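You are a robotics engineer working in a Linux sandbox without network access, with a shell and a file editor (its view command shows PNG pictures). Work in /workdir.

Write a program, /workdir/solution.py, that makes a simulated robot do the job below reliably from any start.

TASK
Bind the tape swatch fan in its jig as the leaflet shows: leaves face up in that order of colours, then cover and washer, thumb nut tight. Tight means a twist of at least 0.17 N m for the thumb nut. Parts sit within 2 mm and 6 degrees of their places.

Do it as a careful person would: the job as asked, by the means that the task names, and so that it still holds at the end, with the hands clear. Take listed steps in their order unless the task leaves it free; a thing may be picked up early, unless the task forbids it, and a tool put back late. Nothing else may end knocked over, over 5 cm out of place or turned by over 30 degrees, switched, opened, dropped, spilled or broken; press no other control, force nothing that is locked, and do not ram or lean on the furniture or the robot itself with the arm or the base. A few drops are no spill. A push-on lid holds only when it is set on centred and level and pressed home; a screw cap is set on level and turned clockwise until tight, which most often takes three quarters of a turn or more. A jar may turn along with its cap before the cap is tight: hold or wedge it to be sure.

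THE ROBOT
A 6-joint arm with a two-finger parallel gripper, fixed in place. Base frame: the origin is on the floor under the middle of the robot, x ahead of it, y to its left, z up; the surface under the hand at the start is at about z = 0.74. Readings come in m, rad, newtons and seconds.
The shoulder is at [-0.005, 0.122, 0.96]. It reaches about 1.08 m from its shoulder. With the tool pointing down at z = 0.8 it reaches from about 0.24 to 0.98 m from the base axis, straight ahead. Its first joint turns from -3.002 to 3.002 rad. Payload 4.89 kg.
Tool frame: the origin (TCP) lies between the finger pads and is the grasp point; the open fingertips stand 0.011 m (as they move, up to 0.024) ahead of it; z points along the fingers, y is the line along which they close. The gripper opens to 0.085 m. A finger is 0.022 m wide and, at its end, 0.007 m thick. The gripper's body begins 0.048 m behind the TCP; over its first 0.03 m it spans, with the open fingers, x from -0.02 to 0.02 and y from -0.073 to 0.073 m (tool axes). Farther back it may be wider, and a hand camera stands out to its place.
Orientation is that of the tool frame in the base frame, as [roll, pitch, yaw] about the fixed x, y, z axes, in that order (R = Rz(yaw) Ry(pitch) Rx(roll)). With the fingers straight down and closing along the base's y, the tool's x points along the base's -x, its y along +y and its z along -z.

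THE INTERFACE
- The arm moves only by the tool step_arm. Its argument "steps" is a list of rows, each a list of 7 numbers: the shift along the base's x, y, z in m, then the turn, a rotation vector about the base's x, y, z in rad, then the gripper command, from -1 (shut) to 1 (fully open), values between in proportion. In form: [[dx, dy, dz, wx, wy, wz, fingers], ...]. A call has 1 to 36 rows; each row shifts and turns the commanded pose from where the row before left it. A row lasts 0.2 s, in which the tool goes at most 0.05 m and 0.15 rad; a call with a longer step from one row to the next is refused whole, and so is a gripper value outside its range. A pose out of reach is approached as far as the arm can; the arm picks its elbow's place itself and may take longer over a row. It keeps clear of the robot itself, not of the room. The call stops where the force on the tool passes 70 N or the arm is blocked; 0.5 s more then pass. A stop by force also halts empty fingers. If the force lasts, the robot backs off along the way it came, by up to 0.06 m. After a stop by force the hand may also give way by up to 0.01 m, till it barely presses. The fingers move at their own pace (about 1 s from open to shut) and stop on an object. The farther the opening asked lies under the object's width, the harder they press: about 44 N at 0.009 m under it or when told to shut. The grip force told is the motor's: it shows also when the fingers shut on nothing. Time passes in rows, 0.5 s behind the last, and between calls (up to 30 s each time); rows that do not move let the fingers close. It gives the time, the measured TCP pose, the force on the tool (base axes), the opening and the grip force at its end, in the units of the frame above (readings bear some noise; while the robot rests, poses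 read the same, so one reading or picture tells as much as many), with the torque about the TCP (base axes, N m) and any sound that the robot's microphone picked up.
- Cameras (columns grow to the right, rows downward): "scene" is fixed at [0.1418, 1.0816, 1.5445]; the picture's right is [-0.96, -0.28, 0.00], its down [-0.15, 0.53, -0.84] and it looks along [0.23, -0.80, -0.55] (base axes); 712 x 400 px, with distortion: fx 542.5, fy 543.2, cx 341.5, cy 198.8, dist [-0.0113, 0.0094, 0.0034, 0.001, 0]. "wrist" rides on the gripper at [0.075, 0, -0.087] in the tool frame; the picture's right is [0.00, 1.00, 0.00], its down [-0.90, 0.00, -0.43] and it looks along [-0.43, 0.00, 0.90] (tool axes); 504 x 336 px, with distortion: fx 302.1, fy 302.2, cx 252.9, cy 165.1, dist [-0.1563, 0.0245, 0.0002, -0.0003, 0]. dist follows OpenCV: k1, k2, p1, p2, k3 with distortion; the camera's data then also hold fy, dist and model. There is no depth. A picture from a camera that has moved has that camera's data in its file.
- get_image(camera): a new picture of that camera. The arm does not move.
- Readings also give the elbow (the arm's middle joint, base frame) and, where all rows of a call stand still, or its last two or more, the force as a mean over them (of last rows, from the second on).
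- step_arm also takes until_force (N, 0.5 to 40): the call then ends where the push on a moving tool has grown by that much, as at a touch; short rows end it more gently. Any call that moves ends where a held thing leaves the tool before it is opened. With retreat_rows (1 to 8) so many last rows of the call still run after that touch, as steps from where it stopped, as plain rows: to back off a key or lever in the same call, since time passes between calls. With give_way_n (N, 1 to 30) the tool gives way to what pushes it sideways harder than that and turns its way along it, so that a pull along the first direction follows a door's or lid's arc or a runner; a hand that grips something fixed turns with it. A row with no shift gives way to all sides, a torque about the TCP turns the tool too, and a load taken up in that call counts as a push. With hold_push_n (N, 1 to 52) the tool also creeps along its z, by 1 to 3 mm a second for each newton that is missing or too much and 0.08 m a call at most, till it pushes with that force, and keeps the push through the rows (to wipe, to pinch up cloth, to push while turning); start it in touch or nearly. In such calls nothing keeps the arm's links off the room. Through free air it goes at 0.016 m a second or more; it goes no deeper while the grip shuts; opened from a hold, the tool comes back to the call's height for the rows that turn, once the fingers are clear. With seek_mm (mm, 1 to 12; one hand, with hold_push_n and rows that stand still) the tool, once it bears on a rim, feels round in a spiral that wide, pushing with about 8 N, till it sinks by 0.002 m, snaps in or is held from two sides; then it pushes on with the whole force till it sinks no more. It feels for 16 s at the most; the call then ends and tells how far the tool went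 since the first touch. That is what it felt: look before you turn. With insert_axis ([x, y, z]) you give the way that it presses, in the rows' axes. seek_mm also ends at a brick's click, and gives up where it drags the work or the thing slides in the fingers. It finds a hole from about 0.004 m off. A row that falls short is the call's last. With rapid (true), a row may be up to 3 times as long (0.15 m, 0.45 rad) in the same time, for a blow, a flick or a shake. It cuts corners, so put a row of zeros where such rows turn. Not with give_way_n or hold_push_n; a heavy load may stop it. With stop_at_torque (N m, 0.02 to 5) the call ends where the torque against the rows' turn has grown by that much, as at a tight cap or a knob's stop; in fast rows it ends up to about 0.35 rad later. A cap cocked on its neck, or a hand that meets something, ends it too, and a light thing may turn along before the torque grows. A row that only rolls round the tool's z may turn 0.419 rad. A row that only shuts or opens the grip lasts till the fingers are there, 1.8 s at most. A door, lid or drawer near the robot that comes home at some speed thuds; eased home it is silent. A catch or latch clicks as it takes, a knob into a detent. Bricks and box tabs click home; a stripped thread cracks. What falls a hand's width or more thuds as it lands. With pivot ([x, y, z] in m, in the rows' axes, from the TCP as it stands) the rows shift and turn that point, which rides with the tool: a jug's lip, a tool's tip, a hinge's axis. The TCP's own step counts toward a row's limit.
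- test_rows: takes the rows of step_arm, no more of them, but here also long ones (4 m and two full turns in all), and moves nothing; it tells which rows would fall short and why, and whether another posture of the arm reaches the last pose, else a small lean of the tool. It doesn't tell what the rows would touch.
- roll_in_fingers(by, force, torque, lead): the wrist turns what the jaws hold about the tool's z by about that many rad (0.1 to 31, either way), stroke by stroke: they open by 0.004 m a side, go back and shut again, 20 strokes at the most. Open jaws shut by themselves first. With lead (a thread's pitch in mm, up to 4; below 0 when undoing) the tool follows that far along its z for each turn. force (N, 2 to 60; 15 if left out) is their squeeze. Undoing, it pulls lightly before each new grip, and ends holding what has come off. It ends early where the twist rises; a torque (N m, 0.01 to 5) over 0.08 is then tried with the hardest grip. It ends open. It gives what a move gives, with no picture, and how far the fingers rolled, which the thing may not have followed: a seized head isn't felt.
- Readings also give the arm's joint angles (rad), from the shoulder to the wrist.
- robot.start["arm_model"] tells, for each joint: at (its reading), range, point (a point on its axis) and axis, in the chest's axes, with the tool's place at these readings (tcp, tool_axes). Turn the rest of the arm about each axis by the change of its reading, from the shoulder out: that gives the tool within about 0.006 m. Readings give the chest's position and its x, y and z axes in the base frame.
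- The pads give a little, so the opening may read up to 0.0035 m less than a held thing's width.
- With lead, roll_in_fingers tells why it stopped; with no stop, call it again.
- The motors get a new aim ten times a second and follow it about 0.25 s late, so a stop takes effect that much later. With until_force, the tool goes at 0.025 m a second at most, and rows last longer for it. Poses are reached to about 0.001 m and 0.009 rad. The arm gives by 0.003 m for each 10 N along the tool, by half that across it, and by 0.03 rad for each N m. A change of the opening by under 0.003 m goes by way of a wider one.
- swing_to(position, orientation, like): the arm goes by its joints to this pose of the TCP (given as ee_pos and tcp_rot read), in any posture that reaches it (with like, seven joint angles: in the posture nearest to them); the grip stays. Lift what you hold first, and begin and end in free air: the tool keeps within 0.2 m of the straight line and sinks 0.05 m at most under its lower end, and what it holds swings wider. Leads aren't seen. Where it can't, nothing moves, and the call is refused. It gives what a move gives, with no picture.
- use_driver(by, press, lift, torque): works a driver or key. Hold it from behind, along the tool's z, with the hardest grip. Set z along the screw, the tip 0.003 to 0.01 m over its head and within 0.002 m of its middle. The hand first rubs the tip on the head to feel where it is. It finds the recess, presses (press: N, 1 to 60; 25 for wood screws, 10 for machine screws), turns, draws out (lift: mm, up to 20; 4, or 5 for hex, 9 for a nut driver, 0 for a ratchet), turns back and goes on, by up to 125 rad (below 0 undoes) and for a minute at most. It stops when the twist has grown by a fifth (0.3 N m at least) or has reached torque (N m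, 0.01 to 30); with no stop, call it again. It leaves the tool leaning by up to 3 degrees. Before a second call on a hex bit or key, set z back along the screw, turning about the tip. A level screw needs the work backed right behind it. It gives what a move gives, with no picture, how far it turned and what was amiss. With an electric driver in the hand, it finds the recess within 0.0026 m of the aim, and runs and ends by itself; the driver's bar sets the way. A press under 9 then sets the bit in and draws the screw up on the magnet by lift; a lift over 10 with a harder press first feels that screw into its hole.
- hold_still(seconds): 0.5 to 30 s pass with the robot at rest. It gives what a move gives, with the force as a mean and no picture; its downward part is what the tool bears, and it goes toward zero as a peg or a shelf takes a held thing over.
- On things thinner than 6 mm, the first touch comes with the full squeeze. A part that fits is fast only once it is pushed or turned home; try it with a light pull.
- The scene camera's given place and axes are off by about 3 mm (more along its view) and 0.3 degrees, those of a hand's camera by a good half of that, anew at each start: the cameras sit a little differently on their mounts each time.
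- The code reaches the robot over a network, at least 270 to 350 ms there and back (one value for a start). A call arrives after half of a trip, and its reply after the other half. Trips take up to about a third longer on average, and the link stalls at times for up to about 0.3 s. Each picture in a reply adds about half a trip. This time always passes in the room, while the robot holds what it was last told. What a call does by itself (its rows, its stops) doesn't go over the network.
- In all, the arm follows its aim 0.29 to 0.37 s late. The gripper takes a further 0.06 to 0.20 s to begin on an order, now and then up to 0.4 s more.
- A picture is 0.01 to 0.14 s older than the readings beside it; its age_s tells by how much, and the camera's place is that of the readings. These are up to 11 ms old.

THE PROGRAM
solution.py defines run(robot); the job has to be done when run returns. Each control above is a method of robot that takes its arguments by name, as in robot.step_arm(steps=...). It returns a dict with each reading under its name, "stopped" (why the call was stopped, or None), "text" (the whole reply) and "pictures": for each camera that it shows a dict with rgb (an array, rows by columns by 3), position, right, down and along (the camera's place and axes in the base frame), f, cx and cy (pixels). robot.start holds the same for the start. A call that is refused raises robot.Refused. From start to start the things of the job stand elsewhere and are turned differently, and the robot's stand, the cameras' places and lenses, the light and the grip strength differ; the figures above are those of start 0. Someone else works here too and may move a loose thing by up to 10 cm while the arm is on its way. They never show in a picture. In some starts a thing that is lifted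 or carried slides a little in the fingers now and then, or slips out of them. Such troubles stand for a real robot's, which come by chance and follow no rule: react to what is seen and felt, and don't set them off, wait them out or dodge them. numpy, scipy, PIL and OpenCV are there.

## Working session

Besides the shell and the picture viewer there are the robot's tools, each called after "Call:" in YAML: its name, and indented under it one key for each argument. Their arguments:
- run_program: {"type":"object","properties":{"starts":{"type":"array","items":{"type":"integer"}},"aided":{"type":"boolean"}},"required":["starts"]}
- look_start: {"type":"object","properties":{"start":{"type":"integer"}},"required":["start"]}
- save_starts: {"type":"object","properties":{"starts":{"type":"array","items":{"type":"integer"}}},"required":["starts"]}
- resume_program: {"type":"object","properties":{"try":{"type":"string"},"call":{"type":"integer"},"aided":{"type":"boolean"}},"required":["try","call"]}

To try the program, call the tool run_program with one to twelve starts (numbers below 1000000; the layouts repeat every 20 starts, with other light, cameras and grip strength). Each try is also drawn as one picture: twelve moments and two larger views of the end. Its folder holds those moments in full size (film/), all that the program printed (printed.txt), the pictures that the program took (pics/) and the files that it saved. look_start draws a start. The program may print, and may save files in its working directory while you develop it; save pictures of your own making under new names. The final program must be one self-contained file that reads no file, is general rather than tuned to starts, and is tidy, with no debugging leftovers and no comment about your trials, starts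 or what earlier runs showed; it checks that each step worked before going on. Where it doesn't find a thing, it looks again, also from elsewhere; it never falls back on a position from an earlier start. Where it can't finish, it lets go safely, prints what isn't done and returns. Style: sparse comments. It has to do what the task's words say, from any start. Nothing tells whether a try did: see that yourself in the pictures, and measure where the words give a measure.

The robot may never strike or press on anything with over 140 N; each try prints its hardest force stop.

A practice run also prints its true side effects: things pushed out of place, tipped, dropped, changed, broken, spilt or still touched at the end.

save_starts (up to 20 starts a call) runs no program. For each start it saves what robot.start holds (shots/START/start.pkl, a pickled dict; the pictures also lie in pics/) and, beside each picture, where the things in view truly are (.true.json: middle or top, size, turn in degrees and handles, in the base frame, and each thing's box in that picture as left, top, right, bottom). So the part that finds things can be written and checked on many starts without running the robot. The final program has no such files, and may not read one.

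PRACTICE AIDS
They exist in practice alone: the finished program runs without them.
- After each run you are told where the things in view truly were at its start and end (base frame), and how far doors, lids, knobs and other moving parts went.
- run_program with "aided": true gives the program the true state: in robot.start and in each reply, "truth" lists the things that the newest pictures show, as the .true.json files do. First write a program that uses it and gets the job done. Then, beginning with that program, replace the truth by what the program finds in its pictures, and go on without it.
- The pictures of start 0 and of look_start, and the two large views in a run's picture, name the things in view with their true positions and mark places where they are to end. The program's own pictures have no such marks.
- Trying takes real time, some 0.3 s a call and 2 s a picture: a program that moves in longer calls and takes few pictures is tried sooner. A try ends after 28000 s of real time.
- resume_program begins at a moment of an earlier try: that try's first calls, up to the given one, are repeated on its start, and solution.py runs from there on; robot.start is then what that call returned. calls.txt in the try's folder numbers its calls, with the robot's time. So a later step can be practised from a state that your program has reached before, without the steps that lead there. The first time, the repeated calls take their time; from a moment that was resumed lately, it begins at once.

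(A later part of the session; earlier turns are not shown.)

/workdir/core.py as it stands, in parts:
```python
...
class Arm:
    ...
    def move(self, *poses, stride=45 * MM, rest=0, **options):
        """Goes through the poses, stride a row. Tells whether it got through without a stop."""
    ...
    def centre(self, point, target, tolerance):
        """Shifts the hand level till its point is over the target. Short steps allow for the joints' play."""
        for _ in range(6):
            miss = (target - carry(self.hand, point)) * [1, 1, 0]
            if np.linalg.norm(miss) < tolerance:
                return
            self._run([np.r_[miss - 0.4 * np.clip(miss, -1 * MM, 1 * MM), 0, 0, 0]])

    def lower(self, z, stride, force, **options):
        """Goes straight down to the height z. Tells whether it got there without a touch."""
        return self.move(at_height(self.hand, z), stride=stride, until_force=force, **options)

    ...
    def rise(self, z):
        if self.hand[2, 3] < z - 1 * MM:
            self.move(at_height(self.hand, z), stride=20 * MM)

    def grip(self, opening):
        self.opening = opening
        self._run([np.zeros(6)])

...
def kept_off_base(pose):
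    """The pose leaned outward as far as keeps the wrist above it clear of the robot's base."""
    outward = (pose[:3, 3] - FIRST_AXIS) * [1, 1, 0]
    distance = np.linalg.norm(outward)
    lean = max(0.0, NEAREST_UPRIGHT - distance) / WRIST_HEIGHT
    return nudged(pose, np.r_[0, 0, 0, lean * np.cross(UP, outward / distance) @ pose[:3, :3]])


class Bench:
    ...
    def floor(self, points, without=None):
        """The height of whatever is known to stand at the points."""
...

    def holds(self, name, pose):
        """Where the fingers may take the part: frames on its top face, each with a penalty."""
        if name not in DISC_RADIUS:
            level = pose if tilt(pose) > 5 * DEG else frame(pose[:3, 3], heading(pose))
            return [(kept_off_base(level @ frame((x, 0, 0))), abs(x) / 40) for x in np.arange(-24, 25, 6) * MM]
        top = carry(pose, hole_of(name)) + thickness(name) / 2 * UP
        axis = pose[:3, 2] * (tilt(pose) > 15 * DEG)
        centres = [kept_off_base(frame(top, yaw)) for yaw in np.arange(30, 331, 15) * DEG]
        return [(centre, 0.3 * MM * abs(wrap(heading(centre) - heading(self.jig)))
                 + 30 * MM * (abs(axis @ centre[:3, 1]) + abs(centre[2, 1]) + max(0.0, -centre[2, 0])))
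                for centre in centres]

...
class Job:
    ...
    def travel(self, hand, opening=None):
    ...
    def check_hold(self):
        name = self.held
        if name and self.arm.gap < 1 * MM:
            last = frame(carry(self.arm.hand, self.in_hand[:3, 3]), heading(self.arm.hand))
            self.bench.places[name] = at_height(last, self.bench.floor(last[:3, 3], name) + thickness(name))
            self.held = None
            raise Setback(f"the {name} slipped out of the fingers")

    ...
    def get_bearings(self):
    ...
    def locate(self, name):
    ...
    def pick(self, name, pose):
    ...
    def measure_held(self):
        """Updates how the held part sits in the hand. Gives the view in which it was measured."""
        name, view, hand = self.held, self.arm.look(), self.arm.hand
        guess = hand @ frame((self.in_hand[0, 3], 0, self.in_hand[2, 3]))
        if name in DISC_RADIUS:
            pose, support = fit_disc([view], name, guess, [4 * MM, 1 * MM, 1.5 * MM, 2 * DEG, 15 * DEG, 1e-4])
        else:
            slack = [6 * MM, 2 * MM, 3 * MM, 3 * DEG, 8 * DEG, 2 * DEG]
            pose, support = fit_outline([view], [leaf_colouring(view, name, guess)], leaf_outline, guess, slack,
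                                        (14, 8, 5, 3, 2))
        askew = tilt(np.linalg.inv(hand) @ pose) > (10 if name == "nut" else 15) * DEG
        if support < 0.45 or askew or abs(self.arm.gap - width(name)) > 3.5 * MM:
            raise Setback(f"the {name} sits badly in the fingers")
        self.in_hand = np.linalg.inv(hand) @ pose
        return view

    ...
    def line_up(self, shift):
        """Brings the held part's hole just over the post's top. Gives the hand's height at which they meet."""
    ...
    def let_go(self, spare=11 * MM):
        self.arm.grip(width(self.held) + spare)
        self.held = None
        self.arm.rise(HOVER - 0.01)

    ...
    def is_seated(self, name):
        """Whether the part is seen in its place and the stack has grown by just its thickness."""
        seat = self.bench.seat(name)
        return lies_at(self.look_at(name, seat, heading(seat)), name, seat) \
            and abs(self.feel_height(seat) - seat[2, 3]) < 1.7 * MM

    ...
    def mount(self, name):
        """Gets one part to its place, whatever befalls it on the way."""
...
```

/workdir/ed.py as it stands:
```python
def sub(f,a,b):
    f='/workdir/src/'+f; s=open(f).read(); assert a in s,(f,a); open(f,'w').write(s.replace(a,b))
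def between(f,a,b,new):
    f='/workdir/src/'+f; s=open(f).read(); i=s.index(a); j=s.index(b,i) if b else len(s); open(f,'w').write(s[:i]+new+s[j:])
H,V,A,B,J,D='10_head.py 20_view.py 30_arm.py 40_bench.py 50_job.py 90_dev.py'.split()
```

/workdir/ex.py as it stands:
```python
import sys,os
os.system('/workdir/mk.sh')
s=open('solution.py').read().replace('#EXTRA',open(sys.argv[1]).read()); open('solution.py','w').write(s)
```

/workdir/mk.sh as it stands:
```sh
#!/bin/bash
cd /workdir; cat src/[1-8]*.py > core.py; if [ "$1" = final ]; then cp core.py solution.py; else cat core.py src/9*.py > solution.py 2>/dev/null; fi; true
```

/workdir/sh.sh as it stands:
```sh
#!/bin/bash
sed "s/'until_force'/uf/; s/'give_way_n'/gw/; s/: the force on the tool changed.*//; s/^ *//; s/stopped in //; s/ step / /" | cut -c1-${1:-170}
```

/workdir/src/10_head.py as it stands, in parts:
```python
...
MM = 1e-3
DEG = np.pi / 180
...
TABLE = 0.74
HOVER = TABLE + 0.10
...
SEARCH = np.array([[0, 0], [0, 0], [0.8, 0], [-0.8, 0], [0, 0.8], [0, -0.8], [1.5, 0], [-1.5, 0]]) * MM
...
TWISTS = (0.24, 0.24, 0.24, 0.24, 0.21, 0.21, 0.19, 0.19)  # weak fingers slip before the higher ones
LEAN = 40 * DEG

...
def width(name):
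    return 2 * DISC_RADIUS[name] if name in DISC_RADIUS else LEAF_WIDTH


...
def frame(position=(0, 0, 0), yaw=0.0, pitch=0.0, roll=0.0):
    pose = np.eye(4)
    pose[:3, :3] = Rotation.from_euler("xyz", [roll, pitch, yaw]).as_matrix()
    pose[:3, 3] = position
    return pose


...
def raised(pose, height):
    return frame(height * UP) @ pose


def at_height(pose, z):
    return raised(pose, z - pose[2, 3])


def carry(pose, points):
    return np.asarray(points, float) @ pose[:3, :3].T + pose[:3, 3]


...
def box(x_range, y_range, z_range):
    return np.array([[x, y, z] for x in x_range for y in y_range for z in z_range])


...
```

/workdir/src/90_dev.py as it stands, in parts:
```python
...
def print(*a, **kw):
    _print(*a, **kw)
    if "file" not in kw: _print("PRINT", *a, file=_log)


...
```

Call:
run_program:
  starts: [20,23,26]
  aided: true

```text
start 20: the program ran to its end; ended at 863 s after 425 calls; force stops 2, the hardest at 70 N; side effects: none; picture: runs/025_start20/film.png
truly, at the start (base frame, m): swatch leaf middle [0.547, -0.198, 0.753], turned -90.0 degrees; swatch leaf middle [0.436, 0.266, 0.753], turned -82.0 degrees; swatch leaf middle [0.62, -0.193, 0.753], turned -86.0 degrees; swatch leaf middle [0.507, 0.278, 0.753], turned -84.0 degrees; swatch leaf middle [0.328, -0.204, 0.753], turned -88.0 degrees; swatch leaf middle [0.579, 0.291, 0.753], turned -80.0 degrees; swatch leaf middle [0.401, -0.199, 0.753], turned -90.0 degrees; swatch leaf middle [0.362, 0.262, 0.753], turned -82.0 degrees; swatch leaf middle [0.474, -0.203, 0.753], turned -86.0 degrees; front cover middle [0.653, 0.295, 0.754], turned -82.0 degrees; nylon washer middle [0.401, 0.031, 0.763], turned 88.0 degrees; thumb nut middle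 [0.327, -0.025, 0.746], turned 51.0 degrees; drying rest middle [0.474, -0.205, 0.746], turned -88.0 degrees; leaflet middle [0.774, -0.053, 0.873], turned -93.0 degrees; back board middle [0.508, 0.005, 0.772], turned -90.0 degrees; peg block middle [0.4, -0.001, 0.753], turned -92.0 degrees
truly, at the end (base frame, m): swatch leaf middle [0.547, -0.198, 0.753], turned -90.0 degrees; swatch leaf middle [0.436, 0.266, 0.753], turned -82.0 degrees; swatch leaf middle [0.62, -0.193, 0.753], turned -86.0 degrees; swatch leaf middle [0.507, 0.278, 0.753], turned -84.0 degrees; swatch leaf middle [0.328, -0.204, 0.753], turned -88.0 degrees; swatch leaf middle [0.579, 0.291, 0.753], turned -80.0 degrees; swatch leaf middle [0.401, -0.199, 0.753], turned -90.0 degrees; swatch leaf middle [0.362, 0.262, 0.753], turned -82.0 degrees; swatch leaf middle [0.474, -0.203, 0.753], turned -86.0 degrees; front cover middle [0.508, 0.005, 0.757], turned -90.0 degrees; nylon washer middle [0.447, 0.003, 0.741], turned 67.0 degrees; thumb nut middle [0.508, 0.005, 0.765], turned -166.0 degrees; back board middle [0.509, 0.005, 0.772], turned -90.0 degrees; peg block middle [0.392, 0.003, 0.753], turned -86.0 degrees; drying rest middle [0.474, -0.205, 0.746], turned -88.0 degrees; drying rest middle [0.508, 0.274, 0.746], turned -82.0 degrees
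start [([0.327, -0.025, 0.746], 0)] -> [([0.508, 0.004, 0.819], 0)] 26
upended [([0.507, 0.007, 0.765], 180)] -> [([0.507, 0.005, 0.819], 0)] 52
dropped [([0.42, 0.075, 0.746], 0)] -> [([0.419, 0.075, 0.818], 0)] 14
dropped [([0.422, 0.059, 0.753], 129)] -> [([0.507, 0.006, 0.818], 0)] 75
start [([0.39, 0.035, 0.763], 0)] -> [([0.389, 0.035, 0.818], 1)] 12
Trying again: the fingers missed the washer.
Trying again: the fingers missed the washer.
Trying again: the fingers missed the washer.
Trying again: the fingers missed the washer.
Trying again: the fingers missed the washer.
Trying again: the fingers missed the washer.
Trying again: the fingers missed the washer.
Trying again: the fingers missed the washer.
Trying again: the fingers missed the washer.
Trying again: the fingers missed the washer.
Trying again: the fingers missed the washer.
Trying again: the fingers missed the washer.
Not finished: the washer could not be put in its place. Not in place: red, orange, yellow, green, teal, blue, purple, pink, brown, washer, nut.
clock 862.5 real 987 calls 414 pictures 71

start 23: the program ran to its end; ended at 637 s after 316 calls; force stops 0; side effects: none; picture: runs/025_start23/film.png
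truly, at the start (base frame, m): swatch leaf middle [0.592, -0.375, 0.753], turned -93.0 degrees; swatch leaf middle [0.449, 0.122, 0.753], turned -94.0 degrees; swatch leaf middle [0.665, -0.373, 0.753], turned -89.0 degrees; swatch leaf middle [0.522, 0.12, 0.753], turned -96.0 degrees; swatch leaf middle [0.373, -0.37, 0.753], turned -91.0 degrees; swatch leaf middle [0.595, 0.118, 0.753], turned -92.0 degrees; swatch leaf middle [0.446, -0.369, 0.753], turned -93.0 degrees; swatch leaf middle [0.376, 0.133, 0.753], turned -94.0 degrees; swatch leaf middle [0.518, -0.376, 0.753], turned -89.0 degrees; front cover middle [0.667, 0.107, 0.754], turned -94.0 degrees; nylon washer middle [0.44, -0.092, 0.763], turned 53.0 degrees; thumb nut middle [0.367, -0.233, 0.746], turned 143.0 degrees; drying rest middle [0.518, -0.378, 0.746], turned -91.0 degrees; back board middle [0.558, -0.145, 0.772], turned -90.0 degrees; peg block middle [0.421, -0.118, 0.753], turned -127.0 degrees
truly, at the end (base frame, m): swatch leaf middle [0.592, -0.375, 0.753], turned -93.0 degrees; swatch leaf middle [0.449, 0.122, 0.753], turned -94.0 degrees; swatch leaf middle [0.665, -0.373, 0.753], turned -89.0 degrees; swatch leaf middle [0.522, 0.12, 0.753], turned -96.0 degrees; swatch leaf middle [0.373, -0.37, 0.753], turned -91.0 degrees; swatch leaf middle [0.595, 0.118, 0.753], turned -92.0 degrees; swatch leaf middle [0.446, -0.369, 0.753], turned -93.0 degrees; swatch leaf middle [0.376, 0.133, 0.753], turned -94.0 degrees; swatch leaf middle [0.518, -0.376, 0.753], turned -89.0 degrees; front cover middle [0.559, -0.145, 0.757], turned -90.0 degrees; nylon washer middle [0.553, -0.17, 0.769], turned -88.0 degrees; thumb nut middle [0.557, -0.145, 0.765], turned 141.0 degrees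; back board middle [0.558, -0.145, 0.772], turned -90.0 degrees; peg block middle [0.421, -0.118, 0.753], turned -127.0 degrees; drying rest middle [0.522, 0.115, 0.746], turned -94.0 degrees; leaflet middle [0.823, -0.186, 0.873], turned -93.0 degrees
start [([0.367, -0.233, 0.746], 0)] -> [([0.369, -0.234, 0.817], 0)] 13
upended [([0.558, -0.144, 0.765], 180)] -> [([0.561, -0.145, 0.819], 0)] 47
dropped [([0.474, -0.254, 0.746], 180)] -> [([0.559, -0.144, 0.818], 0)] 57
dropped [([0.444, -0.124, 0.758], 0)] -> [([0.444, -0.123, 0.818], 0)] 11
start [([0.44, -0.092, 0.763], 0)] -> [([0.439, -0.093, 0.823], 0)] 13
Trying again: the fingers missed the washer.
Not finished: the washer is nowhere to be seen. Not in place: red, orange, yellow, green, teal, blue, purple, pink, brown, washer, nut.
clock 636.4 real 754 calls 305 pictures 66

start 26: the program ran to its end; ended at 1408 s after 666 calls; force stops 0; side effects: none; picture: runs/025_start26/film.png
truly, at the start (base frame, m): swatch leaf middle [0.591, -0.392, 0.753], turned -91.0 degrees; swatch leaf middle [0.447, 0.103, 0.753], turned -77.0 degrees; swatch leaf middle [0.664, -0.387, 0.753], turned -87.0 degrees; swatch leaf middle [0.517, 0.122, 0.753], turned -79.0 degrees; swatch leaf middle [0.372, -0.397, 0.753], turned -89.0 degrees; swatch leaf middle [0.588, 0.141, 0.753], turned -75.0 degrees; swatch leaf middle [0.445, -0.392, 0.753], turned -91.0 degrees; swatch leaf middle [0.374, 0.093, 0.753], turned -77.0 degrees; swatch leaf middle [0.518, -0.397, 0.753], turned -87.0 degrees; front cover middle [0.66, 0.151, 0.754], turned -77.0 degrees; nylon washer middle [0.432, -0.086, 0.763], turned 94.0 degrees; thumb nut middle [0.372, -0.04, 0.746], turned -142.0 degrees; drying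 rest middle [0.519, 0.117, 0.746], turned -77.0 degrees; back board middle [0.558, -0.145, 0.772], turned -90.0 degrees; peg block middle [0.434, -0.118, 0.753], turned -86.0 degrees; leaflet middle [0.821, -0.155, 0.873], turned -90.0 degrees
truly, at the end (base frame, m): swatch leaf middle [0.591, -0.392, 0.753], turned -91.0 degrees; swatch leaf middle [0.664, -0.387, 0.753], turned -87.0 degrees; swatch leaf middle [0.517, 0.122, 0.753], turned -79.0 degrees; swatch leaf middle [0.372, -0.397, 0.753], turned -89.0 degrees; swatch leaf middle [0.445, -0.392, 0.753], turned -91.0 degrees; swatch leaf middle [0.518, -0.397, 0.753], turned -87.0 degrees; front cover middle [0.558, -0.145, 0.757], turned -90.0 degrees; nylon washer middle [0.46, -0.17, 0.741], turned 145.0 degrees; thumb nut middle [0.558, -0.144, 0.765], turned -135.0 degrees; peg block middle [0.41, -0.117, 0.753], turned -94.0 degrees; back board middle [0.558, -0.145, 0.772], turned -90.0 degrees; drying rest middle [0.518, -0.399, 0.746], turned -89.0 degrees; drying rest middle [0.519, 0.117, 0.746], turned -77.0 degrees; leaflet middle [0.821, -0.155, 0.873], turned -90.0 degrees
start [([0.372, -0.04, 0.746], 0)] -> [([0.373, -0.041, 0.818], 0)] 12
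upended [([0.559, -0.145, 0.765], 180)] -> [([0.561, -0.146, 0.817], 0)] 49
Trying again: the fingers missed the nut.
Trying again: the fingers missed the nut.
dropped [([0.481, -0.142, 0.746], 0)] -> [([0.467, -0.142, 0.818], 0)] 63
dropped [([0.468, -0.105, 0.746], 180)] -> [([0.56, -0.144, 0.817], 0)] 59
start [([0.414, -0.086, 0.763], 0)] -> [([0.415, -0.086, 0.82], 0)] 13
Trying again: the fingers missed the washer.
Trying again: the fingers missed the washer.
Trying again: the fingers missed the washer.
Trying again: the fingers missed the washer.
Trying again: the fingers missed the washer.
Trying again: the fingers missed the washer.
Trying again: the fingers missed the washer.
Trying again: the fingers missed the washer.
Trying again: the fingers missed the washer.
Trying again: the fingers missed the washer.
Trying again: the fingers missed the washer.
Trying again: the fingers missed the washer.
Not finished: the washer could not be put in its place. Not in place: red, orange, yellow, green, teal, blue, purple, pink, brown, washer, nut.
clock 1407.8 real 1432 calls 655 pictures 71
```

```bash
cd /workdir && grep -n "STOP" runs/025_start20/log.txt | grep -v "until_force" | cut -c1-300; echo; grep -n "PRINT" runs/025_start20/log.txt | head -8; echo; n=$(grep -n "missed the washer" runs/025_start26/log.txt | head -1 | cut -d: -f1); sed -n "$((n-16)),$((n))p" runs/025_start26/log.txt | ./sh.sh 170; grep -B5 "missed the washer" runs/025_start26/log.txt | grep -E "gap0|STOP" | ./sh.sh 150 | head -24
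```

```text
564:      #296 t642.6 step n1  (445.1,-40.8,765.9 y-179.9 p0.0 r-0.0) F[0.6, -0.5, 1.4] T[-0.03, 0.01, 0.04] gap0.1 STOP stopped in row 1: the force on the tool passed its limit at 70 N (the readings are from after the stop); the commanded pose is now the measured one {'stops so far': '1, the hardes
587:      #309 t664.6 step n1  (445.6,-41.0,765.9 y179.7 p-0.1 r0.0) F[-0.1, 0.6, 2.2] T[0.0, 0.01, 0.01] gap0.2 STOP stopped in row 1: the force on the tool passed its limit at 70 N (the readings are from after the stop); the commanded pose is now the measured one {'stops so far': '2, the hardest a

189:PRINT start [([0.327, -0.025, 0.746], 0)] -> [([0.508, 0.004, 0.819], 0)] 26
302:PRINT upended [([0.507, 0.007, 0.765], 180)] -> [([0.507, 0.005, 0.819], 0)] 52
340:PRINT dropped [([0.42, 0.075, 0.746], 0)] -> [([0.419, 0.075, 0.818], 0)] 14
478:PRINT dropped [([0.422, 0.059, 0.753], 129)] -> [([0.507, 0.006, 0.818], 0)] 75
511:PRINT start [([0.39, 0.035, 0.763], 0)] -> [([0.389, 0.035, 0.818], 1)] 12
543:PRINT Trying again: the fingers missed the washer.
566:PRINT Trying again: the fingers missed the washer.
589:PRINT Trying again: the fingers missed the washer.

#313 t693.0 n3  (456.8,-159.3,829.9 y30.1 p-0.1 r-0.1) F[0.1, -0.5, 0.1] T[0.01, -0.01, -0.02] gap36.6  
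#314 t697.6 n18  (459.4,-159.7,829.6 y149.8 p-0.1 r-0.2) F[0.4, -0.1, -0.1] T[-0.06, -0.04, 0.0] gap36.6  
#315 t701.0 n11 {uf: 5} (457.7,-160.1,778.3 y150.1 p0.1 r0.3) F[-1.0, 0.3, -0.5] T[0.0, -0.02, -0.01] gap36.6  
#316 t703.0 n13 {uf: 4} (457.7,-159.7,773.1 y150.1 p0.0 r0.3) F[0.8, -0.3, -1.3] T[-0.03, -0.01, 0.02] gap36.6 STOP row 6
#317 t704.2 n1  (457.8,-159.7,773.3 y150.1 p0.1 r0.3) F[-0.6, 0.6, 0.1] T[-0.02, 0.02, 0.01] gap36.6  
< reach_around = False 
> reach_around washer (457.8,-159.8,743.4 y0.1 p0.9 r8.4) (457.8,-159.7,764.4 y180.0 p0.0 r0.0) 0.0360 True
#318 t705.8 n3  (457.2,-158.2,829.9 y150.1 p0.1 r0.3) F[-0.3, 0.5, -0.3] T[-0.01, -0.01, -0.05] gap36.6  
#319 t708.0 n6  (458.5,-160.4,830.9 y-179.9 p0.0 r0.2) F[0.5, 0.0, 0.3] T[-0.02, 0.0, 0.03] gap36.6  
#320 t711.2 n11 {uf: 5} (457.4,-160.8,777.4 y-179.9 p0.3 r-0.2) F[0.2, -0.2, -0.2] T[0.03, -0.01, 0.0] gap36.6  
#321 t712.5 n1  (457.3,-159.4,777.6 y-179.9 p0.3 r-0.2) F[0.5, -0.1, 0.2] T[0.05, -0.01, -0.04] gap36.6  
#322 t716.0 n12 {uf: 4} (457.0,-159.7,763.0 y-179.9 p0.2 r-0.2) F[0.0, 0.5, 0.4] T[-0.02, -0.02, 0.01] gap36.6 STOP row 12
#323 t717.2 n1  (457.0,-159.7,763.0 y-180.0 p0.3 r-0.2) F[-0.3, 0.3, 1.1] T[-0.01, 0.0, 0.03] gap36.6  
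< reach_around = True 
#324 t719.2 n1  (457.3,-159.4,765.8 y180.0 p0.0 r-0.4) F[-0.9, 1.5, 8.0] T[0.05, 0.04, -0.02] gap0.0  
#325 t721.5 n1  (457.4,-159.4,765.8 y180.0 p-0.1 r-0.4) F[-0.5, -0.2, -0.1] T[0.02, -0.01, 0.03] gap36.0  
PRINT Trying again: the fingers missed the washer.
#322 t716.0 n12 {uf: 4} (457.0,-159.7,763.0 y-179.9 p0.2 r-0.2) F[0.0, 0.5, 0.4] T[-0.02, -0.02, 0.01] gap36.6 STOP row 12
#324 t719.2 n1  (457.3,-159.4,765.8 y180.0 p0.0 r-0.4) F[-0.9, 1.5, 8.0] T[0.05, 0.04, -0.02] gap0.0  
#357 t790.1 n12 {uf: 4} (458.9,-163.7,763.0 y150.1 p-0.1 r-0.0) F[-0.3, -0.5, 0.2] T[0.01, -0.03, 0.03] gap36.3 STOP row 12
#359 t793.4 n1  (459.1,-163.8,765.8 y150.1 p-0.1 r-0.0) F[-0.1, 0.9, 8.0] T[0.01, 0.02, -0.01] gap0.1  
#392 t862.3 n13 {uf: 4} (458.6,-163.2,762.9 y149.8 p-0.1 r0.0) F[-0.3, -0.8, 1.1] T[0.01, -0.02, 0.0] gap36.2 STOP row 13
#394 t865.8 n1  (458.8,-163.2,765.7 y149.8 p-0.1 r0.0) F[-1.6, 0.7, 9.5] T[0.03, 0.07, -0.03] gap0.0  
#426 t934.2 n13 {uf: 4} (456.3,-165.5,762.9 y150.0 p0.2 r0.2) F[0.2, -0.9, 0.9] T[0.01, -0.01, 0.0] gap36.0 STOP row 13
#428 t937.5 n1  (456.5,-165.7,765.8 y150.0 p-0.2 r-0.3) F[-2.0, 0.5, 8.0] T[-0.02, 0.0, -0.03] gap0.0  
#455 t993.4 n13 {uf: 4} (458.4,-163.3,762.9 y29.9 p0.1 r-0.0) F[-0.6, 0.1, 0.6] T[-0.01, 0.01, 0.0] gap36.3 STOP row 13
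#457 t996.7 n1  (458.5,-163.7,765.8 y29.9 p0.1 r-0.0) F[-1.6, 1.7, 8.6] T[0.02, 0.01, -0.03] gap0.1  
#484 t1052.8 n13 {uf: 4} (458.5,-164.2,763.1 y30.1 p-0.4 r0.0) F[0.2, -0.4, 0.9] T[-0.02, 0.01, -0.03] gap35.4 STOP row 13
#486 t1056.0 n1  (458.2,-164.5,765.9 y30.1 p-0.3 r0.1) F[-0.1, 0.0, 8.0] T[0.0, 0.03, 0.0] gap0.0  
#512 t1110.8 n13 {uf: 4} (460.0,-166.0,763.0 y29.8 p-0.1 r-0.1) F[-0.4, -0.2, -0.2] T[-0.02, 0.04, -0.03] gap35.4 STOP row 13
#514 t1114.0 n1  (460.1,-166.0,765.8 y29.8 p-0.1 r-0.2) F[-0.7, 0.5, 9.3] T[0.05, 0.05, 0.03] gap0.0  
#542 t1172.3 n11 {uf: 4} (459.6,-164.5,762.8 y29.8 p0.2 r0.1) F[0.1, -0.2, 0.6] T[-0.01, -0.04, 0.01] gap36.4 STOP row 11
#544 t1175.6 n1  (459.5,-164.6,765.6 y29.8 p0.2 r0.0) F[-1.3, 1.6, 8.6] T[0.06, 0.05, -0.02] gap0.0  
#570 t1233.9 n13 {uf: 4} (461.0,-166.7,763.1 y29.9 p-0.1 r-0.1) F[0.6, 0.6, 1.0] T[0.02, 0.0, 0.03] gap36.1 STOP row 13
#572 t1237.1 n1  (461.4,-167.0,765.9 y29.9 p0.1 r0.2) F[-0.1, -0.4, 9.1] T[-0.01, 0.05, -0.01] gap0.0  
#604 t1301.4 n12 {uf: 4} (461.0,-168.4,762.9 y30.2 p0.1 r-0.0) F[0.6, -0.2, -0.3] T[-0.01, 0.0, -0.04] gap36.4 STOP row 12
#606 t1304.6 n1  (461.0,-168.4,765.6 y29.7 p0.1 r-0.0) F[-1.4, 0.8, 8.8] T[0.0, 0.01, -0.01] gap0.0  
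#627 t1350.7 n13 {uf: 4} (462.2,-167.6,762.9 y120.1 p0.2 r-0.1) F[-0.3, 0.3, 1.5] T[0.02, 0.01, 0.05] gap36.4 STOP row 13
#629 t1353.9 n1  (461.9,-167.7,765.8 y120.1 p0.2 r-0.1) F[-1.6, 1.3, 8.8] T[0.07, 0.05, -0.01] gap0.0  
#651 t1400.2 n13 {uf: 4} (461.5,-169.3,762.8 y120.1 p-0.1 r0.0) F[-0.2, -0.1, 0.2] T[0.01, 0.01, 0.01] gap35.9 STOP row 13
#653 t1403.4 n1  (461.8,-169.3,765.8 y120.1 p0.0 r-0.1) F[-0.9, 0.0, 8.5] T[0.03, 0.02, -0.02] gap0.0  
```

```bash
cd /workdir && cat > x8.py <<'EOF'
def _do(s):
    arm, bench = s.arm, s.bench
    s.get_bearings()
    def truth(name):
        r = arm.robot.r.get_image(camera="scene")
        return [(t["centre"], t["tilt"]) for t in r["truth"] if t["name"].endswith(name)]
    s.pick("washer", s.locate("washer"))
    spot = bench.jig[:3, 3] + [0.085, 0.0, 0]
    def put():
        s.travel(frame([spot[0], spot[1], HOVER], np.pi)); arm.lower(TABLE + 0.020, 3 * MM, 4); s.let_go()
        bench.places["washer"] = frame([spot[0], spot[1], TABLE + 2 * MM])
    put()
    for press, under, opening in ((0, 2, 30), (0, 3.5, 30), (2, 2, 30), (2, 4, 30), (5, 3, 30), (5, 9, 30), (-0.6, 2, 30), (0, 1, 30)):
        pose = s.locate("washer")
        hand = frame([pose[0, 3], pose[1, 3], TABLE + 0.030], np.pi)
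        s.travel(at_height(hand, HOVER - 0.01), opening * MM); arm.move(hand, stride=8 * MM); arm.centre((0, 0, 0), hand[:3, 3], 0.6 * MM)
        arm.lower(TABLE + 0.018, 1.5 * MM, 4); z0 = arm.hand[2, 3]
        if press: arm.move(raised(arm.hand, -press * MM))
        f0 = arm.reading["ft_force"][2]
        arm.grip((22 - under) * MM); g1, f1, z1 = arm.gap, arm.reading["ft_force"][2], arm.hand[2, 3]; gf = arm.reading["grip_force"]
        arm.move(raised(arm.hand, 10 * MM), stride=3 * MM); arm.rise(HOVER - 0.03)
        t = truth("washer")
        print(press, under, f"z0 {z0*1e3:.1f} f0 {f0} gap {g1*1e3:.1f} grip {gf} f {f1} z {z1*1e3:.1f} gap2 {arm.gap*1e3:.1f}", t, flush=True)
        if t and t[0][0][2] > 0.76:
            s.held = "washer"; s.in_hand = frame((0, 0, -0.022))
            arm.grip(0.0); print("   after full squeeze", round(arm.gap * 1e3, 1), truth("washer"))
            if arm.gap > 0.01: put()
            else: s.held = None
Job.do = _do
EOF
python3 ex.py x8.py
```

```text
(no output)
```

Call:
run_program:
  starts: [26]
  aided: true

```text
start 26: the program ran to its end; ended at 322 s after 150 calls; force stops 0; side effects: none; picture: runs/026_start26/film.png
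truly, at the start (base frame, m): swatch leaf middle [0.591, -0.392, 0.753], turned -91.0 degrees; swatch leaf middle [0.447, 0.103, 0.753], turned -77.0 degrees; swatch leaf middle [0.664, -0.387, 0.753], turned -87.0 degrees; swatch leaf middle [0.517, 0.122, 0.753], turned -79.0 degrees; swatch leaf middle [0.372, -0.397, 0.753], turned -89.0 degrees; swatch leaf middle [0.588, 0.141, 0.753], turned -75.0 degrees; swatch leaf middle [0.445, -0.392, 0.753], turned -91.0 degrees; swatch leaf middle [0.374, 0.093, 0.753], turned -77.0 degrees; swatch leaf middle [0.518, -0.397, 0.753], turned -87.0 degrees; front cover middle [0.66, 0.151, 0.754], turned -77.0 degrees; nylon washer middle [0.432, -0.086, 0.763], turned 94.0 degrees; thumb nut middle [0.372, -0.04, 0.746], turned -142.0 degrees; drying rest middle [0.519, 0.117, 0.746], turned -77.0 degrees; back board middle [0.558, -0.145, 0.772], turned -90.0 degrees; peg block middle [0.434, -0.118, 0.753], turned -86.0 degrees; leaflet middle [0.821, -0.155, 0.873], turned -90.0 degrees
truly, at the end (base frame, m): swatch leaf middle [0.591, -0.392, 0.753], turned -91.0 degrees; swatch leaf middle [0.447, 0.103, 0.753], turned -77.0 degrees; swatch leaf middle [0.664, -0.387, 0.753], turned -87.0 degrees; swatch leaf middle [0.517, 0.122, 0.753], turned -79.0 degrees; swatch leaf middle [0.372, -0.397, 0.753], turned -89.0 degrees; swatch leaf middle [0.588, 0.141, 0.753], turned -75.0 degrees; swatch leaf middle [0.445, -0.392, 0.753], turned -91.0 degrees; swatch leaf middle [0.374, 0.093, 0.753], turned -77.0 degrees; swatch leaf middle [0.518, -0.397, 0.753], turned -87.0 degrees; front cover middle [0.66, 0.151, 0.754], turned -77.0 degrees; nylon washer middle [0.639, -0.145, 0.741], turned -174.0 degrees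; thumb nut middle [0.372, -0.04, 0.746], turned -142.0 degrees; back board middle [0.558, -0.145, 0.772], turned -90.0 degrees; leaflet middle [0.821, -0.155, 0.873], turned -90.0 degrees; peg block middle [0.434, -0.118, 0.753], turned -86.0 degrees; drying rest middle [0.518, -0.399, 0.746], turned -89.0 degrees
0 2 z0 763.6 f0 0.9 gap 19.4 grip 0.2 f 5.0 z 765.8 gap2 19.4 [([0.641, -0.145, 0.741], 0)]
0 3.5 z0 763.8 f0 1.6 gap 19.0 grip 0.3 f 4.9 z 765.8 gap2 19.0 [([0.641, -0.145, 0.741], 0)]
2 2 z0 763.5 f0 5.0 gap 20.9 grip 3.4 f 7.2 z 764.5 gap2 20.1 [([0.64, -0.144, 0.741], 0)]
2 4 z0 763.7 f0 5.0 gap 18.5 grip 1.7 f 10.5 z 766.0 gap2 17.8 [([0.641, -0.144, 0.741], 0)]
5 3 z0 763.5 f0 11.1 gap 18.5 grip 3.6 f 16.7 z 765.6 gap2 19.3 [([0.64, -0.144, 0.741], 0)]
5 9 z0 763.5 f0 13.4 gap 12.0 grip 3.5 f 17.7 z 766.0 gap2 12.2 [([0.64, -0.145, 0.741], 0)]
-0.6 2 z0 763.5 f0 0.4 gap 19.9 grip 0.3 f 4.3 z 765.3 gap2 19.9 [([0.639, -0.145, 0.741], 0)]
0 1 z0 763.6 f0 0.3 gap 21.5 grip 2.0 f 2.4 z 764.3 gap2 20.8 [([0.639, -0.145, 0.741], 0)]
The swatch fan is bound.
clock 321.8 real 356 calls 142 pictures 31
```

```bash
cd /workdir && cat > x8.py <<'EOF'
def _do(s):
    arm, bench = s.arm, s.bench
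    s.get_bearings()
    def truth(name):
        r = arm.robot.r.get_image(camera="scene")
        return [(t["centre"], t["tilt"]) for t in r["truth"] if t["name"].endswith(name)]
    s.pick("washer", s.locate("washer"))
    spot = bench.jig[:3, 3] + [0.085, 0.0, 0]
    def put():
        s.travel(frame([spot[0], spot[1], HOVER], np.pi)); arm.lower(TABLE + 0.020, 3 * MM, 4); s.let_go()
        bench.places["washer"] = frame([spot[0], spot[1], TABLE + 2 * MM])
    put()
    for pitch, roll, press, under in ((15, 0, 0, 3), (35, 0, 0, 3), (35, 0, 3, 5), (0, 4, 1, 3), (0, 8, 1, 6), (0, 0, 8, 1.5), (8, 0, 3, 2)):
        pose = s.locate("washer")
        hand = frame([pose[0, 3], pose[1, 3], TABLE + 0.006], np.pi, -pitch * DEG, roll * DEG) @ frame((10 * MM * (pitch > 0), 0, 0.0235))
        low = carry(hand, box((-0.011, 0.011), (-0.022, 0.022), (-0.0235,)))
        corner = low[low[:, 2].argmin()]
        if pitch: hand = frame([pose[0, 3] - corner[0], 0, 0]) @ hand
        hand = raised(hand, TABLE + 0.006 - corner[2])
        s.travel(at_height(hand, HOVER - 0.01), 30 * MM); arm.move(hand, stride=8 * MM); arm.centre((0, 0, 0), hand[:3, 3], 0.6 * MM)
        arm.lower(hand[2, 3] - 0.012, 1.5 * MM, 4); z0 = arm.hand[2, 3]
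        if press: arm.move(raised(arm.hand, -press * MM))
        f0 = arm.reading["ft_force"][2]
        arm.grip((22 - under) * MM); g1, f1, z1 = arm.gap, arm.reading["ft_force"][2], arm.hand[2, 3]; gf = arm.reading["grip_force"]
        arm.move(raised(arm.hand, 10 * MM), stride=3 * MM); arm.rise(HOVER - 0.03)
        t = truth("washer")
        print(pitch, roll, press, under, f"z0 {z0*1e3:.1f} f0 {f0} gap {g1*1e3:.1f} grip {gf} f {f1} z {z1*1e3:.1f} gap2 {arm.gap*1e3:.1f}", t, flush=True)
        if t and t[0][0][2] > 0.76:
            s.held = "washer"; s.in_hand = frame((0, 0, -0.022))
            put()
Job.do = _do
EOF
python3 ex.py x8.py
```

```text
(no output)
```

Call:
run_program:
  starts: [26]
  aided: true

```text
start 26: the program ran to its end; ended at 332 s after 155 calls; force stops 0; side effects: none; picture: runs/027_start26/film.png
truly, at the start (base frame, m): swatch leaf middle [0.591, -0.392, 0.753], turned -91.0 degrees; swatch leaf middle [0.447, 0.103, 0.753], turned -77.0 degrees; swatch leaf middle [0.664, -0.387, 0.753], turned -87.0 degrees; swatch leaf middle [0.517, 0.122, 0.753], turned -79.0 degrees; swatch leaf middle [0.372, -0.397, 0.753], turned -89.0 degrees; swatch leaf middle [0.588, 0.141, 0.753], turned -75.0 degrees; swatch leaf middle [0.445, -0.392, 0.753], turned -91.0 degrees; swatch leaf middle [0.374, 0.093, 0.753], turned -77.0 degrees; swatch leaf middle [0.518, -0.397, 0.753], turned -87.0 degrees; front cover middle [0.66, 0.151, 0.754], turned -77.0 degrees; nylon washer middle [0.432, -0.086, 0.763], turned 94.0 degrees; thumb nut middle [0.372, -0.04, 0.746], turned -142.0 degrees; drying rest middle [0.519, 0.117, 0.746], turned -77.0 degrees; back board middle [0.558, -0.145, 0.772], turned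 -90.0 degrees; peg block middle [0.434, -0.118, 0.753], turned -86.0 degrees; leaflet middle [0.821, -0.155, 0.873], turned -90.0 degrees
truly, at the end (base frame, m): swatch leaf middle [0.591, -0.392, 0.753], turned -91.0 degrees; swatch leaf middle [0.447, 0.103, 0.753], turned -77.0 degrees; swatch leaf middle [0.664, -0.387, 0.753], turned -87.0 degrees; swatch leaf middle [0.517, 0.122, 0.753], turned -79.0 degrees; swatch leaf middle [0.372, -0.397, 0.753], turned -89.0 degrees; swatch leaf middle [0.588, 0.141, 0.753], turned -75.0 degrees; swatch leaf middle [0.445, -0.392, 0.753], turned -91.0 degrees; swatch leaf middle [0.374, 0.093, 0.753], turned -77.0 degrees; swatch leaf middle [0.518, -0.397, 0.753], turned -87.0 degrees; front cover middle [0.66, 0.151, 0.754], turned -77.0 degrees; nylon washer middle [0.654, -0.145, 0.741], turned -157.0 degrees; thumb nut middle [0.372, -0.04, 0.746], turned -142.0 degrees; back board middle [0.558, -0.145, 0.772], turned -90.0 degrees; leaflet middle [0.821, -0.155, 0.873], turned -90.0 degrees; peg block middle [0.434, -0.118, 0.753], turned -86.0 degrees; drying rest middle [0.518, -0.399, 0.746], turned -89.0 degrees
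15 0 0 3 z0 765.5 f0 -0.2 gap 20.3 grip 3.7 f 0.8 z 766.1 gap2 20.3 [([0.643, -0.146, 0.784], 0)]
35 0 0 3 z0 765.7 f0 0.2 gap 20.7 grip 5.6 f 1.9 z 766.2 gap2 20.7 [([0.654, -0.146, 0.785], 0)]
35 0 3 5 z0 765.6 f0 7.5 gap 20.6 grip 14.2 f 8.9 z 766.0 gap2 20.6 [([0.652, -0.145, 0.786], 0)]
0 4 1 3 z0 764.9 f0 2.8 gap 19.2 grip 0.6 f 3.4 z 765.1 gap2 19.2 [([0.654, -0.145, 0.741], 0)]
0 8 1 6 z0 766.0 f0 2.2 gap 15.9 grip 0.1 f 3.5 z 765.8 gap2 15.9 [([0.654, -0.148, 0.741], 0)]
0 0 8 1.5 z0 763.6 f0 18.0 gap 21.6 grip 4.6 f 20.5 z 764.0 gap2 20.5 [([0.654, -0.148, 0.741], 0)]
8 0 3 2 z0 765.0 f0 7.0 gap 20.3 grip 1.1 f 8.6 z 765.4 gap2 20.3 [([0.653, -0.149, 0.786], 0)]
The swatch fan is bound.
clock 331.6 real 370 calls 148 pictures 29
```

```bash
cd /workdir && cat > e11.py <<'EOF'
from ed import *
sub(B,"""        centres = [kept_off_base(frame(top, yaw)) for yaw in np.arange(30, 331, 15) * DEG]
""","""        centres = [kept_off_base(frame(top, yaw)) for yaw in np.arange(30, 331, 15) * DEG]
        if self.lies_flat(name, pose):
            centres = [centre @ frame(pitch=-PINCH_LEAN) @ frame((10 * MM, 0, 0)) for centre in centres]
""")
sub(B,"""    def holds(self, name, pose):
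""","""    def lies_flat(self, name, pose):
        \"\"\"Whether it is the washer off its peg, which only the corners of the pads can pinch.\"\"\"
        return name == "washer" and pose[2, 3] < max(TABLE + 18 * MM, self.floor(pose[:3, 3], name) + 5 * MM)

    def holds(self, name, pose):
""")
sub(H,"LEAN = 40 * DEG","LEAN, PINCH_LEAN = 40 * DEG, 12 * DEG")
sub(J,"""        arm.grip(0.0)
        if abs(arm.gap""","""        arm.grip(width(name) - 5 * MM if self.bench.lies_flat(name, pose) else 0.0)
        if abs(arm.gap""")
sub(J,"if name and self.arm.gap < 1 * MM:","if name and self.arm.gap < self.arm.opening + 1 * MM:")
sub(J,"""(10 if name == "nut" else 15) * DEG""","""{"nut": 10, "washer": 22}.get(name, 15) * DEG""")
EOF
python3 e11.py
cat > x9.py <<'EOF'
class _Done(Exception): pass
def _do(s):
    arm, bench = s.arm, s.bench
    s.get_bearings(); rng = np.random.default_rng(int(arm.reading["ee_pos"][0] * 1e5))
    s.mount("cover")
    def truth(name):
        r = arm.robot.r.get_image(camera="scene")
        return [(t["centre"], t["tilt"]) for t in r["truth"] if t["name"].endswith(name)]
    def fake_start(*a): s.line_up(SEARCH[0]); raise _Done
    real_thread = s.thread; s.thread = fake_start
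    def recover(what, name):
        t = truth(name); n = arm.robot.calls
        try: s.mount(name)
        except _Done: print(what, t, "->", truth(name), arm.robot.calls - n)
    def drop(name, pitch):
        goal = frame([bench.jig[0, 3] + rng.uniform(-0.12, 0.03), bench.jig[1, 3] + rng.uniform(-0.1, 0.1), HOVER - 0.005], rng.uniform(1.2, 2.0), pitch=pitch)
        s.travel(goal); arm.grip(width(name) + 10 * MM); arm.move(arm.hand, rest=10); arm.grip(0.0)
        try: s.check_hold()
        except Setback: pass
    recover("start", "washer")
    for k in range(3):
        drop("washer", 0.0); recover("dropped", "washer")
    real_thread("washer"); s.let_go(); print("seated", s.is_seated("washer"))
Job.do = _do
EOF
python3 ex.py x9.py
```

```text
(no output)
```

Call:
run_program:
  starts: [20,26,27]
  aided: true

```text
start 20: the program ran to its end; ended at 370 s after 200 calls; force stops 0; side effects: none; picture: runs/028_start20/film.png
truly, at the start (base frame, m): swatch leaf middle [0.547, -0.198, 0.753], turned -90.0 degrees; swatch leaf middle [0.436, 0.266, 0.753], turned -82.0 degrees; swatch leaf middle [0.62, -0.193, 0.753], turned -86.0 degrees; swatch leaf middle [0.507, 0.278, 0.753], turned -84.0 degrees; swatch leaf middle [0.328, -0.204, 0.753], turned -88.0 degrees; swatch leaf middle [0.579, 0.291, 0.753], turned -80.0 degrees; swatch leaf middle [0.401, -0.199, 0.753], turned -90.0 degrees; swatch leaf middle [0.362, 0.262, 0.753], turned -82.0 degrees; swatch leaf middle [0.474, -0.203, 0.753], turned -86.0 degrees; front cover middle [0.653, 0.295, 0.754], turned -82.0 degrees; nylon washer middle [0.401, 0.031, 0.763], turned 88.0 degrees; thumb nut middle [0.327, -0.025, 0.746], turned 51.0 degrees; drying rest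 middle [0.474, -0.205, 0.746], turned -88.0 degrees; leaflet middle [0.774, -0.053, 0.873], turned -93.0 degrees; back board middle [0.508, 0.005, 0.772], turned -90.0 degrees; peg block middle [0.4, -0.001, 0.753], turned -92.0 degrees
truly, at the end (base frame, m): swatch leaf middle [0.547, -0.198, 0.753], turned -90.0 degrees; swatch leaf middle [0.436, 0.266, 0.753], turned -82.0 degrees; swatch leaf middle [0.62, -0.193, 0.753], turned -86.0 degrees; swatch leaf middle [0.507, 0.278, 0.753], turned -84.0 degrees; swatch leaf middle [0.328, -0.204, 0.753], turned -88.0 degrees; swatch leaf middle [0.579, 0.291, 0.753], turned -80.0 degrees; swatch leaf middle [0.401, -0.199, 0.753], turned -90.0 degrees; swatch leaf middle [0.362, 0.262, 0.753], turned -82.0 degrees; swatch leaf middle [0.474, -0.203, 0.753], turned -86.0 degrees; front cover middle [0.508, 0.006, 0.757], turned -89.0 degrees; nylon washer middle [0.508, 0.06, 0.76], turned 64.0 degrees; thumb nut middle [0.327, -0.025, 0.746], turned 51.0 degrees; back board middle [0.508, 0.005, 0.772], turned -90.0 degrees; peg block middle [0.4, -0.001, 0.753], turned -92.0 degrees; drying rest middle [0.508, 0.274, 0.746], turned -82.0 degrees; leaflet middle [0.774, -0.053, 0.873], turned -93.0 degrees
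start [([0.401, 0.031, 0.763], 0)] -> [([0.508, 0.061, 0.803], 1)] 15
dropped [([0.491, 0.05, 0.76], 0)] -> [([0.508, 0.06, 0.8], 11)] 21
Trying again: the washer slipped out of the fingers.
dropped [([0.445, 0.095, 0.741], 0)] -> [([0.508, 0.06, 0.803], 12)] 27
dropped [([0.504, 0.024, 0.76], 0)] -> [([0.507, 0.059, 0.801], 12)] 23
seated True
The swatch fan is bound.
clock 370.1 real 496 calls 192 pictures 33

start 26: the program ran to its end; ended at 378 s after 190 calls; force stops 0; side effects: none; picture: runs/028_start26/film.png
truly, at the start (base frame, m): swatch leaf middle [0.591, -0.392, 0.753], turned -91.0 degrees; swatch leaf middle [0.447, 0.103, 0.753], turned -77.0 degrees; swatch leaf middle [0.664, -0.387, 0.753], turned -87.0 degrees; swatch leaf middle [0.517, 0.122, 0.753], turned -79.0 degrees; swatch leaf middle [0.372, -0.397, 0.753], turned -89.0 degrees; swatch leaf middle [0.588, 0.141, 0.753], turned -75.0 degrees; swatch leaf middle [0.445, -0.392, 0.753], turned -91.0 degrees; swatch leaf middle [0.374, 0.093, 0.753], turned -77.0 degrees; swatch leaf middle [0.518, -0.397, 0.753], turned -87.0 degrees; front cover middle [0.66, 0.151, 0.754], turned -77.0 degrees; nylon washer middle [0.432, -0.086, 0.763], turned 94.0 degrees; thumb nut middle [0.372, -0.04, 0.746], turned -142.0 degrees; drying rest middle [0.519, 0.117, 0.746], turned -77.0 degrees; back board middle [0.558, -0.145, 0.772], turned -90.0 degrees; peg block middle [0.434, -0.118, 0.753], turned -86.0 degrees; leaflet middle [0.821, -0.155, 0.873], turned -90.0 degrees
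truly, at the end (base frame, m): swatch leaf middle [0.591, -0.392, 0.753], turned -91.0 degrees; swatch leaf middle [0.447, 0.103, 0.753], turned -77.0 degrees; swatch leaf middle [0.664, -0.387, 0.753], turned -87.0 degrees; swatch leaf middle [0.517, 0.122, 0.753], turned -79.0 degrees; swatch leaf middle [0.372, -0.397, 0.753], turned -89.0 degrees; swatch leaf middle [0.445, -0.392, 0.753], turned -91.0 degrees; swatch leaf middle [0.374, 0.093, 0.753], turned -77.0 degrees; swatch leaf middle [0.518, -0.397, 0.753], turned -87.0 degrees; front cover middle [0.558, -0.145, 0.757], turned -90.0 degrees; nylon washer middle [0.519, -0.285, 0.75], turned -66.0 degrees; thumb nut middle [0.372, -0.04, 0.746], turned -142.0 degrees; back board middle [0.558, -0.145, 0.772], turned -90.0 degrees; peg block middle [0.435, -0.118, 0.753], turned -86.0 degrees; leaflet middle [0.821, -0.155, 0.873], turned -90.0 degrees; drying rest middle [0.519, 0.117, 0.746], turned -77.0 degrees; drying rest middle [0.518, -0.399, 0.746], turned -89.0 degrees
start [([0.432, -0.086, 0.763], 0)] -> [([0.559, -0.091, 0.803], 1)] 16
Trying again: the washer slipped out of the fingers.
Trying again: the fingers missed the washer.
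dropped [([0.568, -0.077, 0.76], 0)] -> [([0.557, -0.091, 0.801], 12)] 47
Trying again: the washer slipped out of the fingers.
Not finished: the washer is nowhere to be seen. Not in place: red, orange, yellow, green, teal, blue, purple, pink, brown, washer, nut.
clock 378.3 real 477 calls 185 pictures 51

start 27: the program ran to its end; ended at 512 s after 270 calls; force stops 0; side effects: none; picture: runs/028_start27/film.png
truly, at the start (base frame, m): swatch leaf middle [0.532, -0.33, 0.753], turned -108.0 degrees; swatch leaf middle [0.393, 0.214, 0.753], turned -85.0 degrees; swatch leaf middle [0.603, -0.347, 0.753], turned -104.0 degrees; swatch leaf middle [0.465, 0.223, 0.753], turned -87.0 degrees; swatch leaf middle [0.321, -0.27, 0.753], turned -106.0 degrees; swatch leaf middle [0.538, 0.232, 0.753], turned -83.0 degrees; swatch leaf middle [0.392, -0.287, 0.753], turned -108.0 degrees; swatch leaf middle [0.319, 0.214, 0.753], turned -85.0 degrees; swatch leaf middle [0.461, -0.313, 0.753], turned -104.0 degrees; front cover middle [0.611, 0.232, 0.754], turned -85.0 degrees; nylon washer middle [0.341, 0.024, 0.763], turned 92.0 degrees; thumb nut middle [0.622, -0.107, 0.746], turned 110.0 degrees; drying rest middle [0.465, 0.218, 0.746], turned -85.0 degrees; peg block middle [0.342, -0.008, 0.753], turned -88.0 degrees; back board middle [0.508, -0.045, 0.772], turned -90.0 degrees
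truly, at the end (base frame, m): swatch leaf middle [0.532, -0.33, 0.753], turned -108.0 degrees; swatch leaf middle [0.393, 0.214, 0.753], turned -85.0 degrees; swatch leaf middle [0.603, -0.347, 0.753], turned -104.0 degrees; swatch leaf middle [0.465, 0.223, 0.753], turned -87.0 degrees; swatch leaf middle [0.321, -0.27, 0.753], turned -106.0 degrees; swatch leaf middle [0.538, 0.232, 0.753], turned -83.0 degrees; swatch leaf middle [0.392, -0.287, 0.753], turned -108.0 degrees; swatch leaf middle [0.319, 0.214, 0.753], turned -85.0 degrees; swatch leaf middle [0.461, -0.313, 0.753], turned -104.0 degrees; front cover middle [0.508, -0.044, 0.757], turned -90.0 degrees; nylon washer middle [0.508, 0.009, 0.76], turned -70.0 degrees; thumb nut middle [0.622, -0.107, 0.746], turned 110.0 degrees; back board middle [0.508, -0.044, 0.772], turned -90.0 degrees; peg block middle [0.342, -0.008, 0.753], turned -88.0 degrees; drying rest middle [0.465, 0.218, 0.746], turned -85.0 degrees; leaflet middle [0.777, -0.038, 0.873], turned -89.0 degrees
start [([0.341, 0.024, 0.763], 0)] -> [([0.508, 0.01, 0.803], 1)] 18
Trying again: the washer slipped out of the fingers.
Trying again: the washer slipped out of the fingers.
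Trying again: the washer slipped out of the fingers.
dropped [([0.508, -0.008, 0.76], 0)] -> [([0.508, 0.01, 0.8], 12)] 57
dropped [([0.417, -0.079, 0.741], 0)] -> [([0.509, 0.01, 0.802], 12)] 31
Trying again: the washer slipped out of the fingers.
Trying again: the fingers missed the washer.
Trying again: the washer slipped out of the fingers.
Trying again: the fingers missed the washer.
dropped [([0.438, -0.144, 0.741], 180)] -> [([0.508, 0.011, 0.802], 168)] 71
seated True
The swatch fan is bound.
clock 511.4 real 633 calls 262 pictures 50
```

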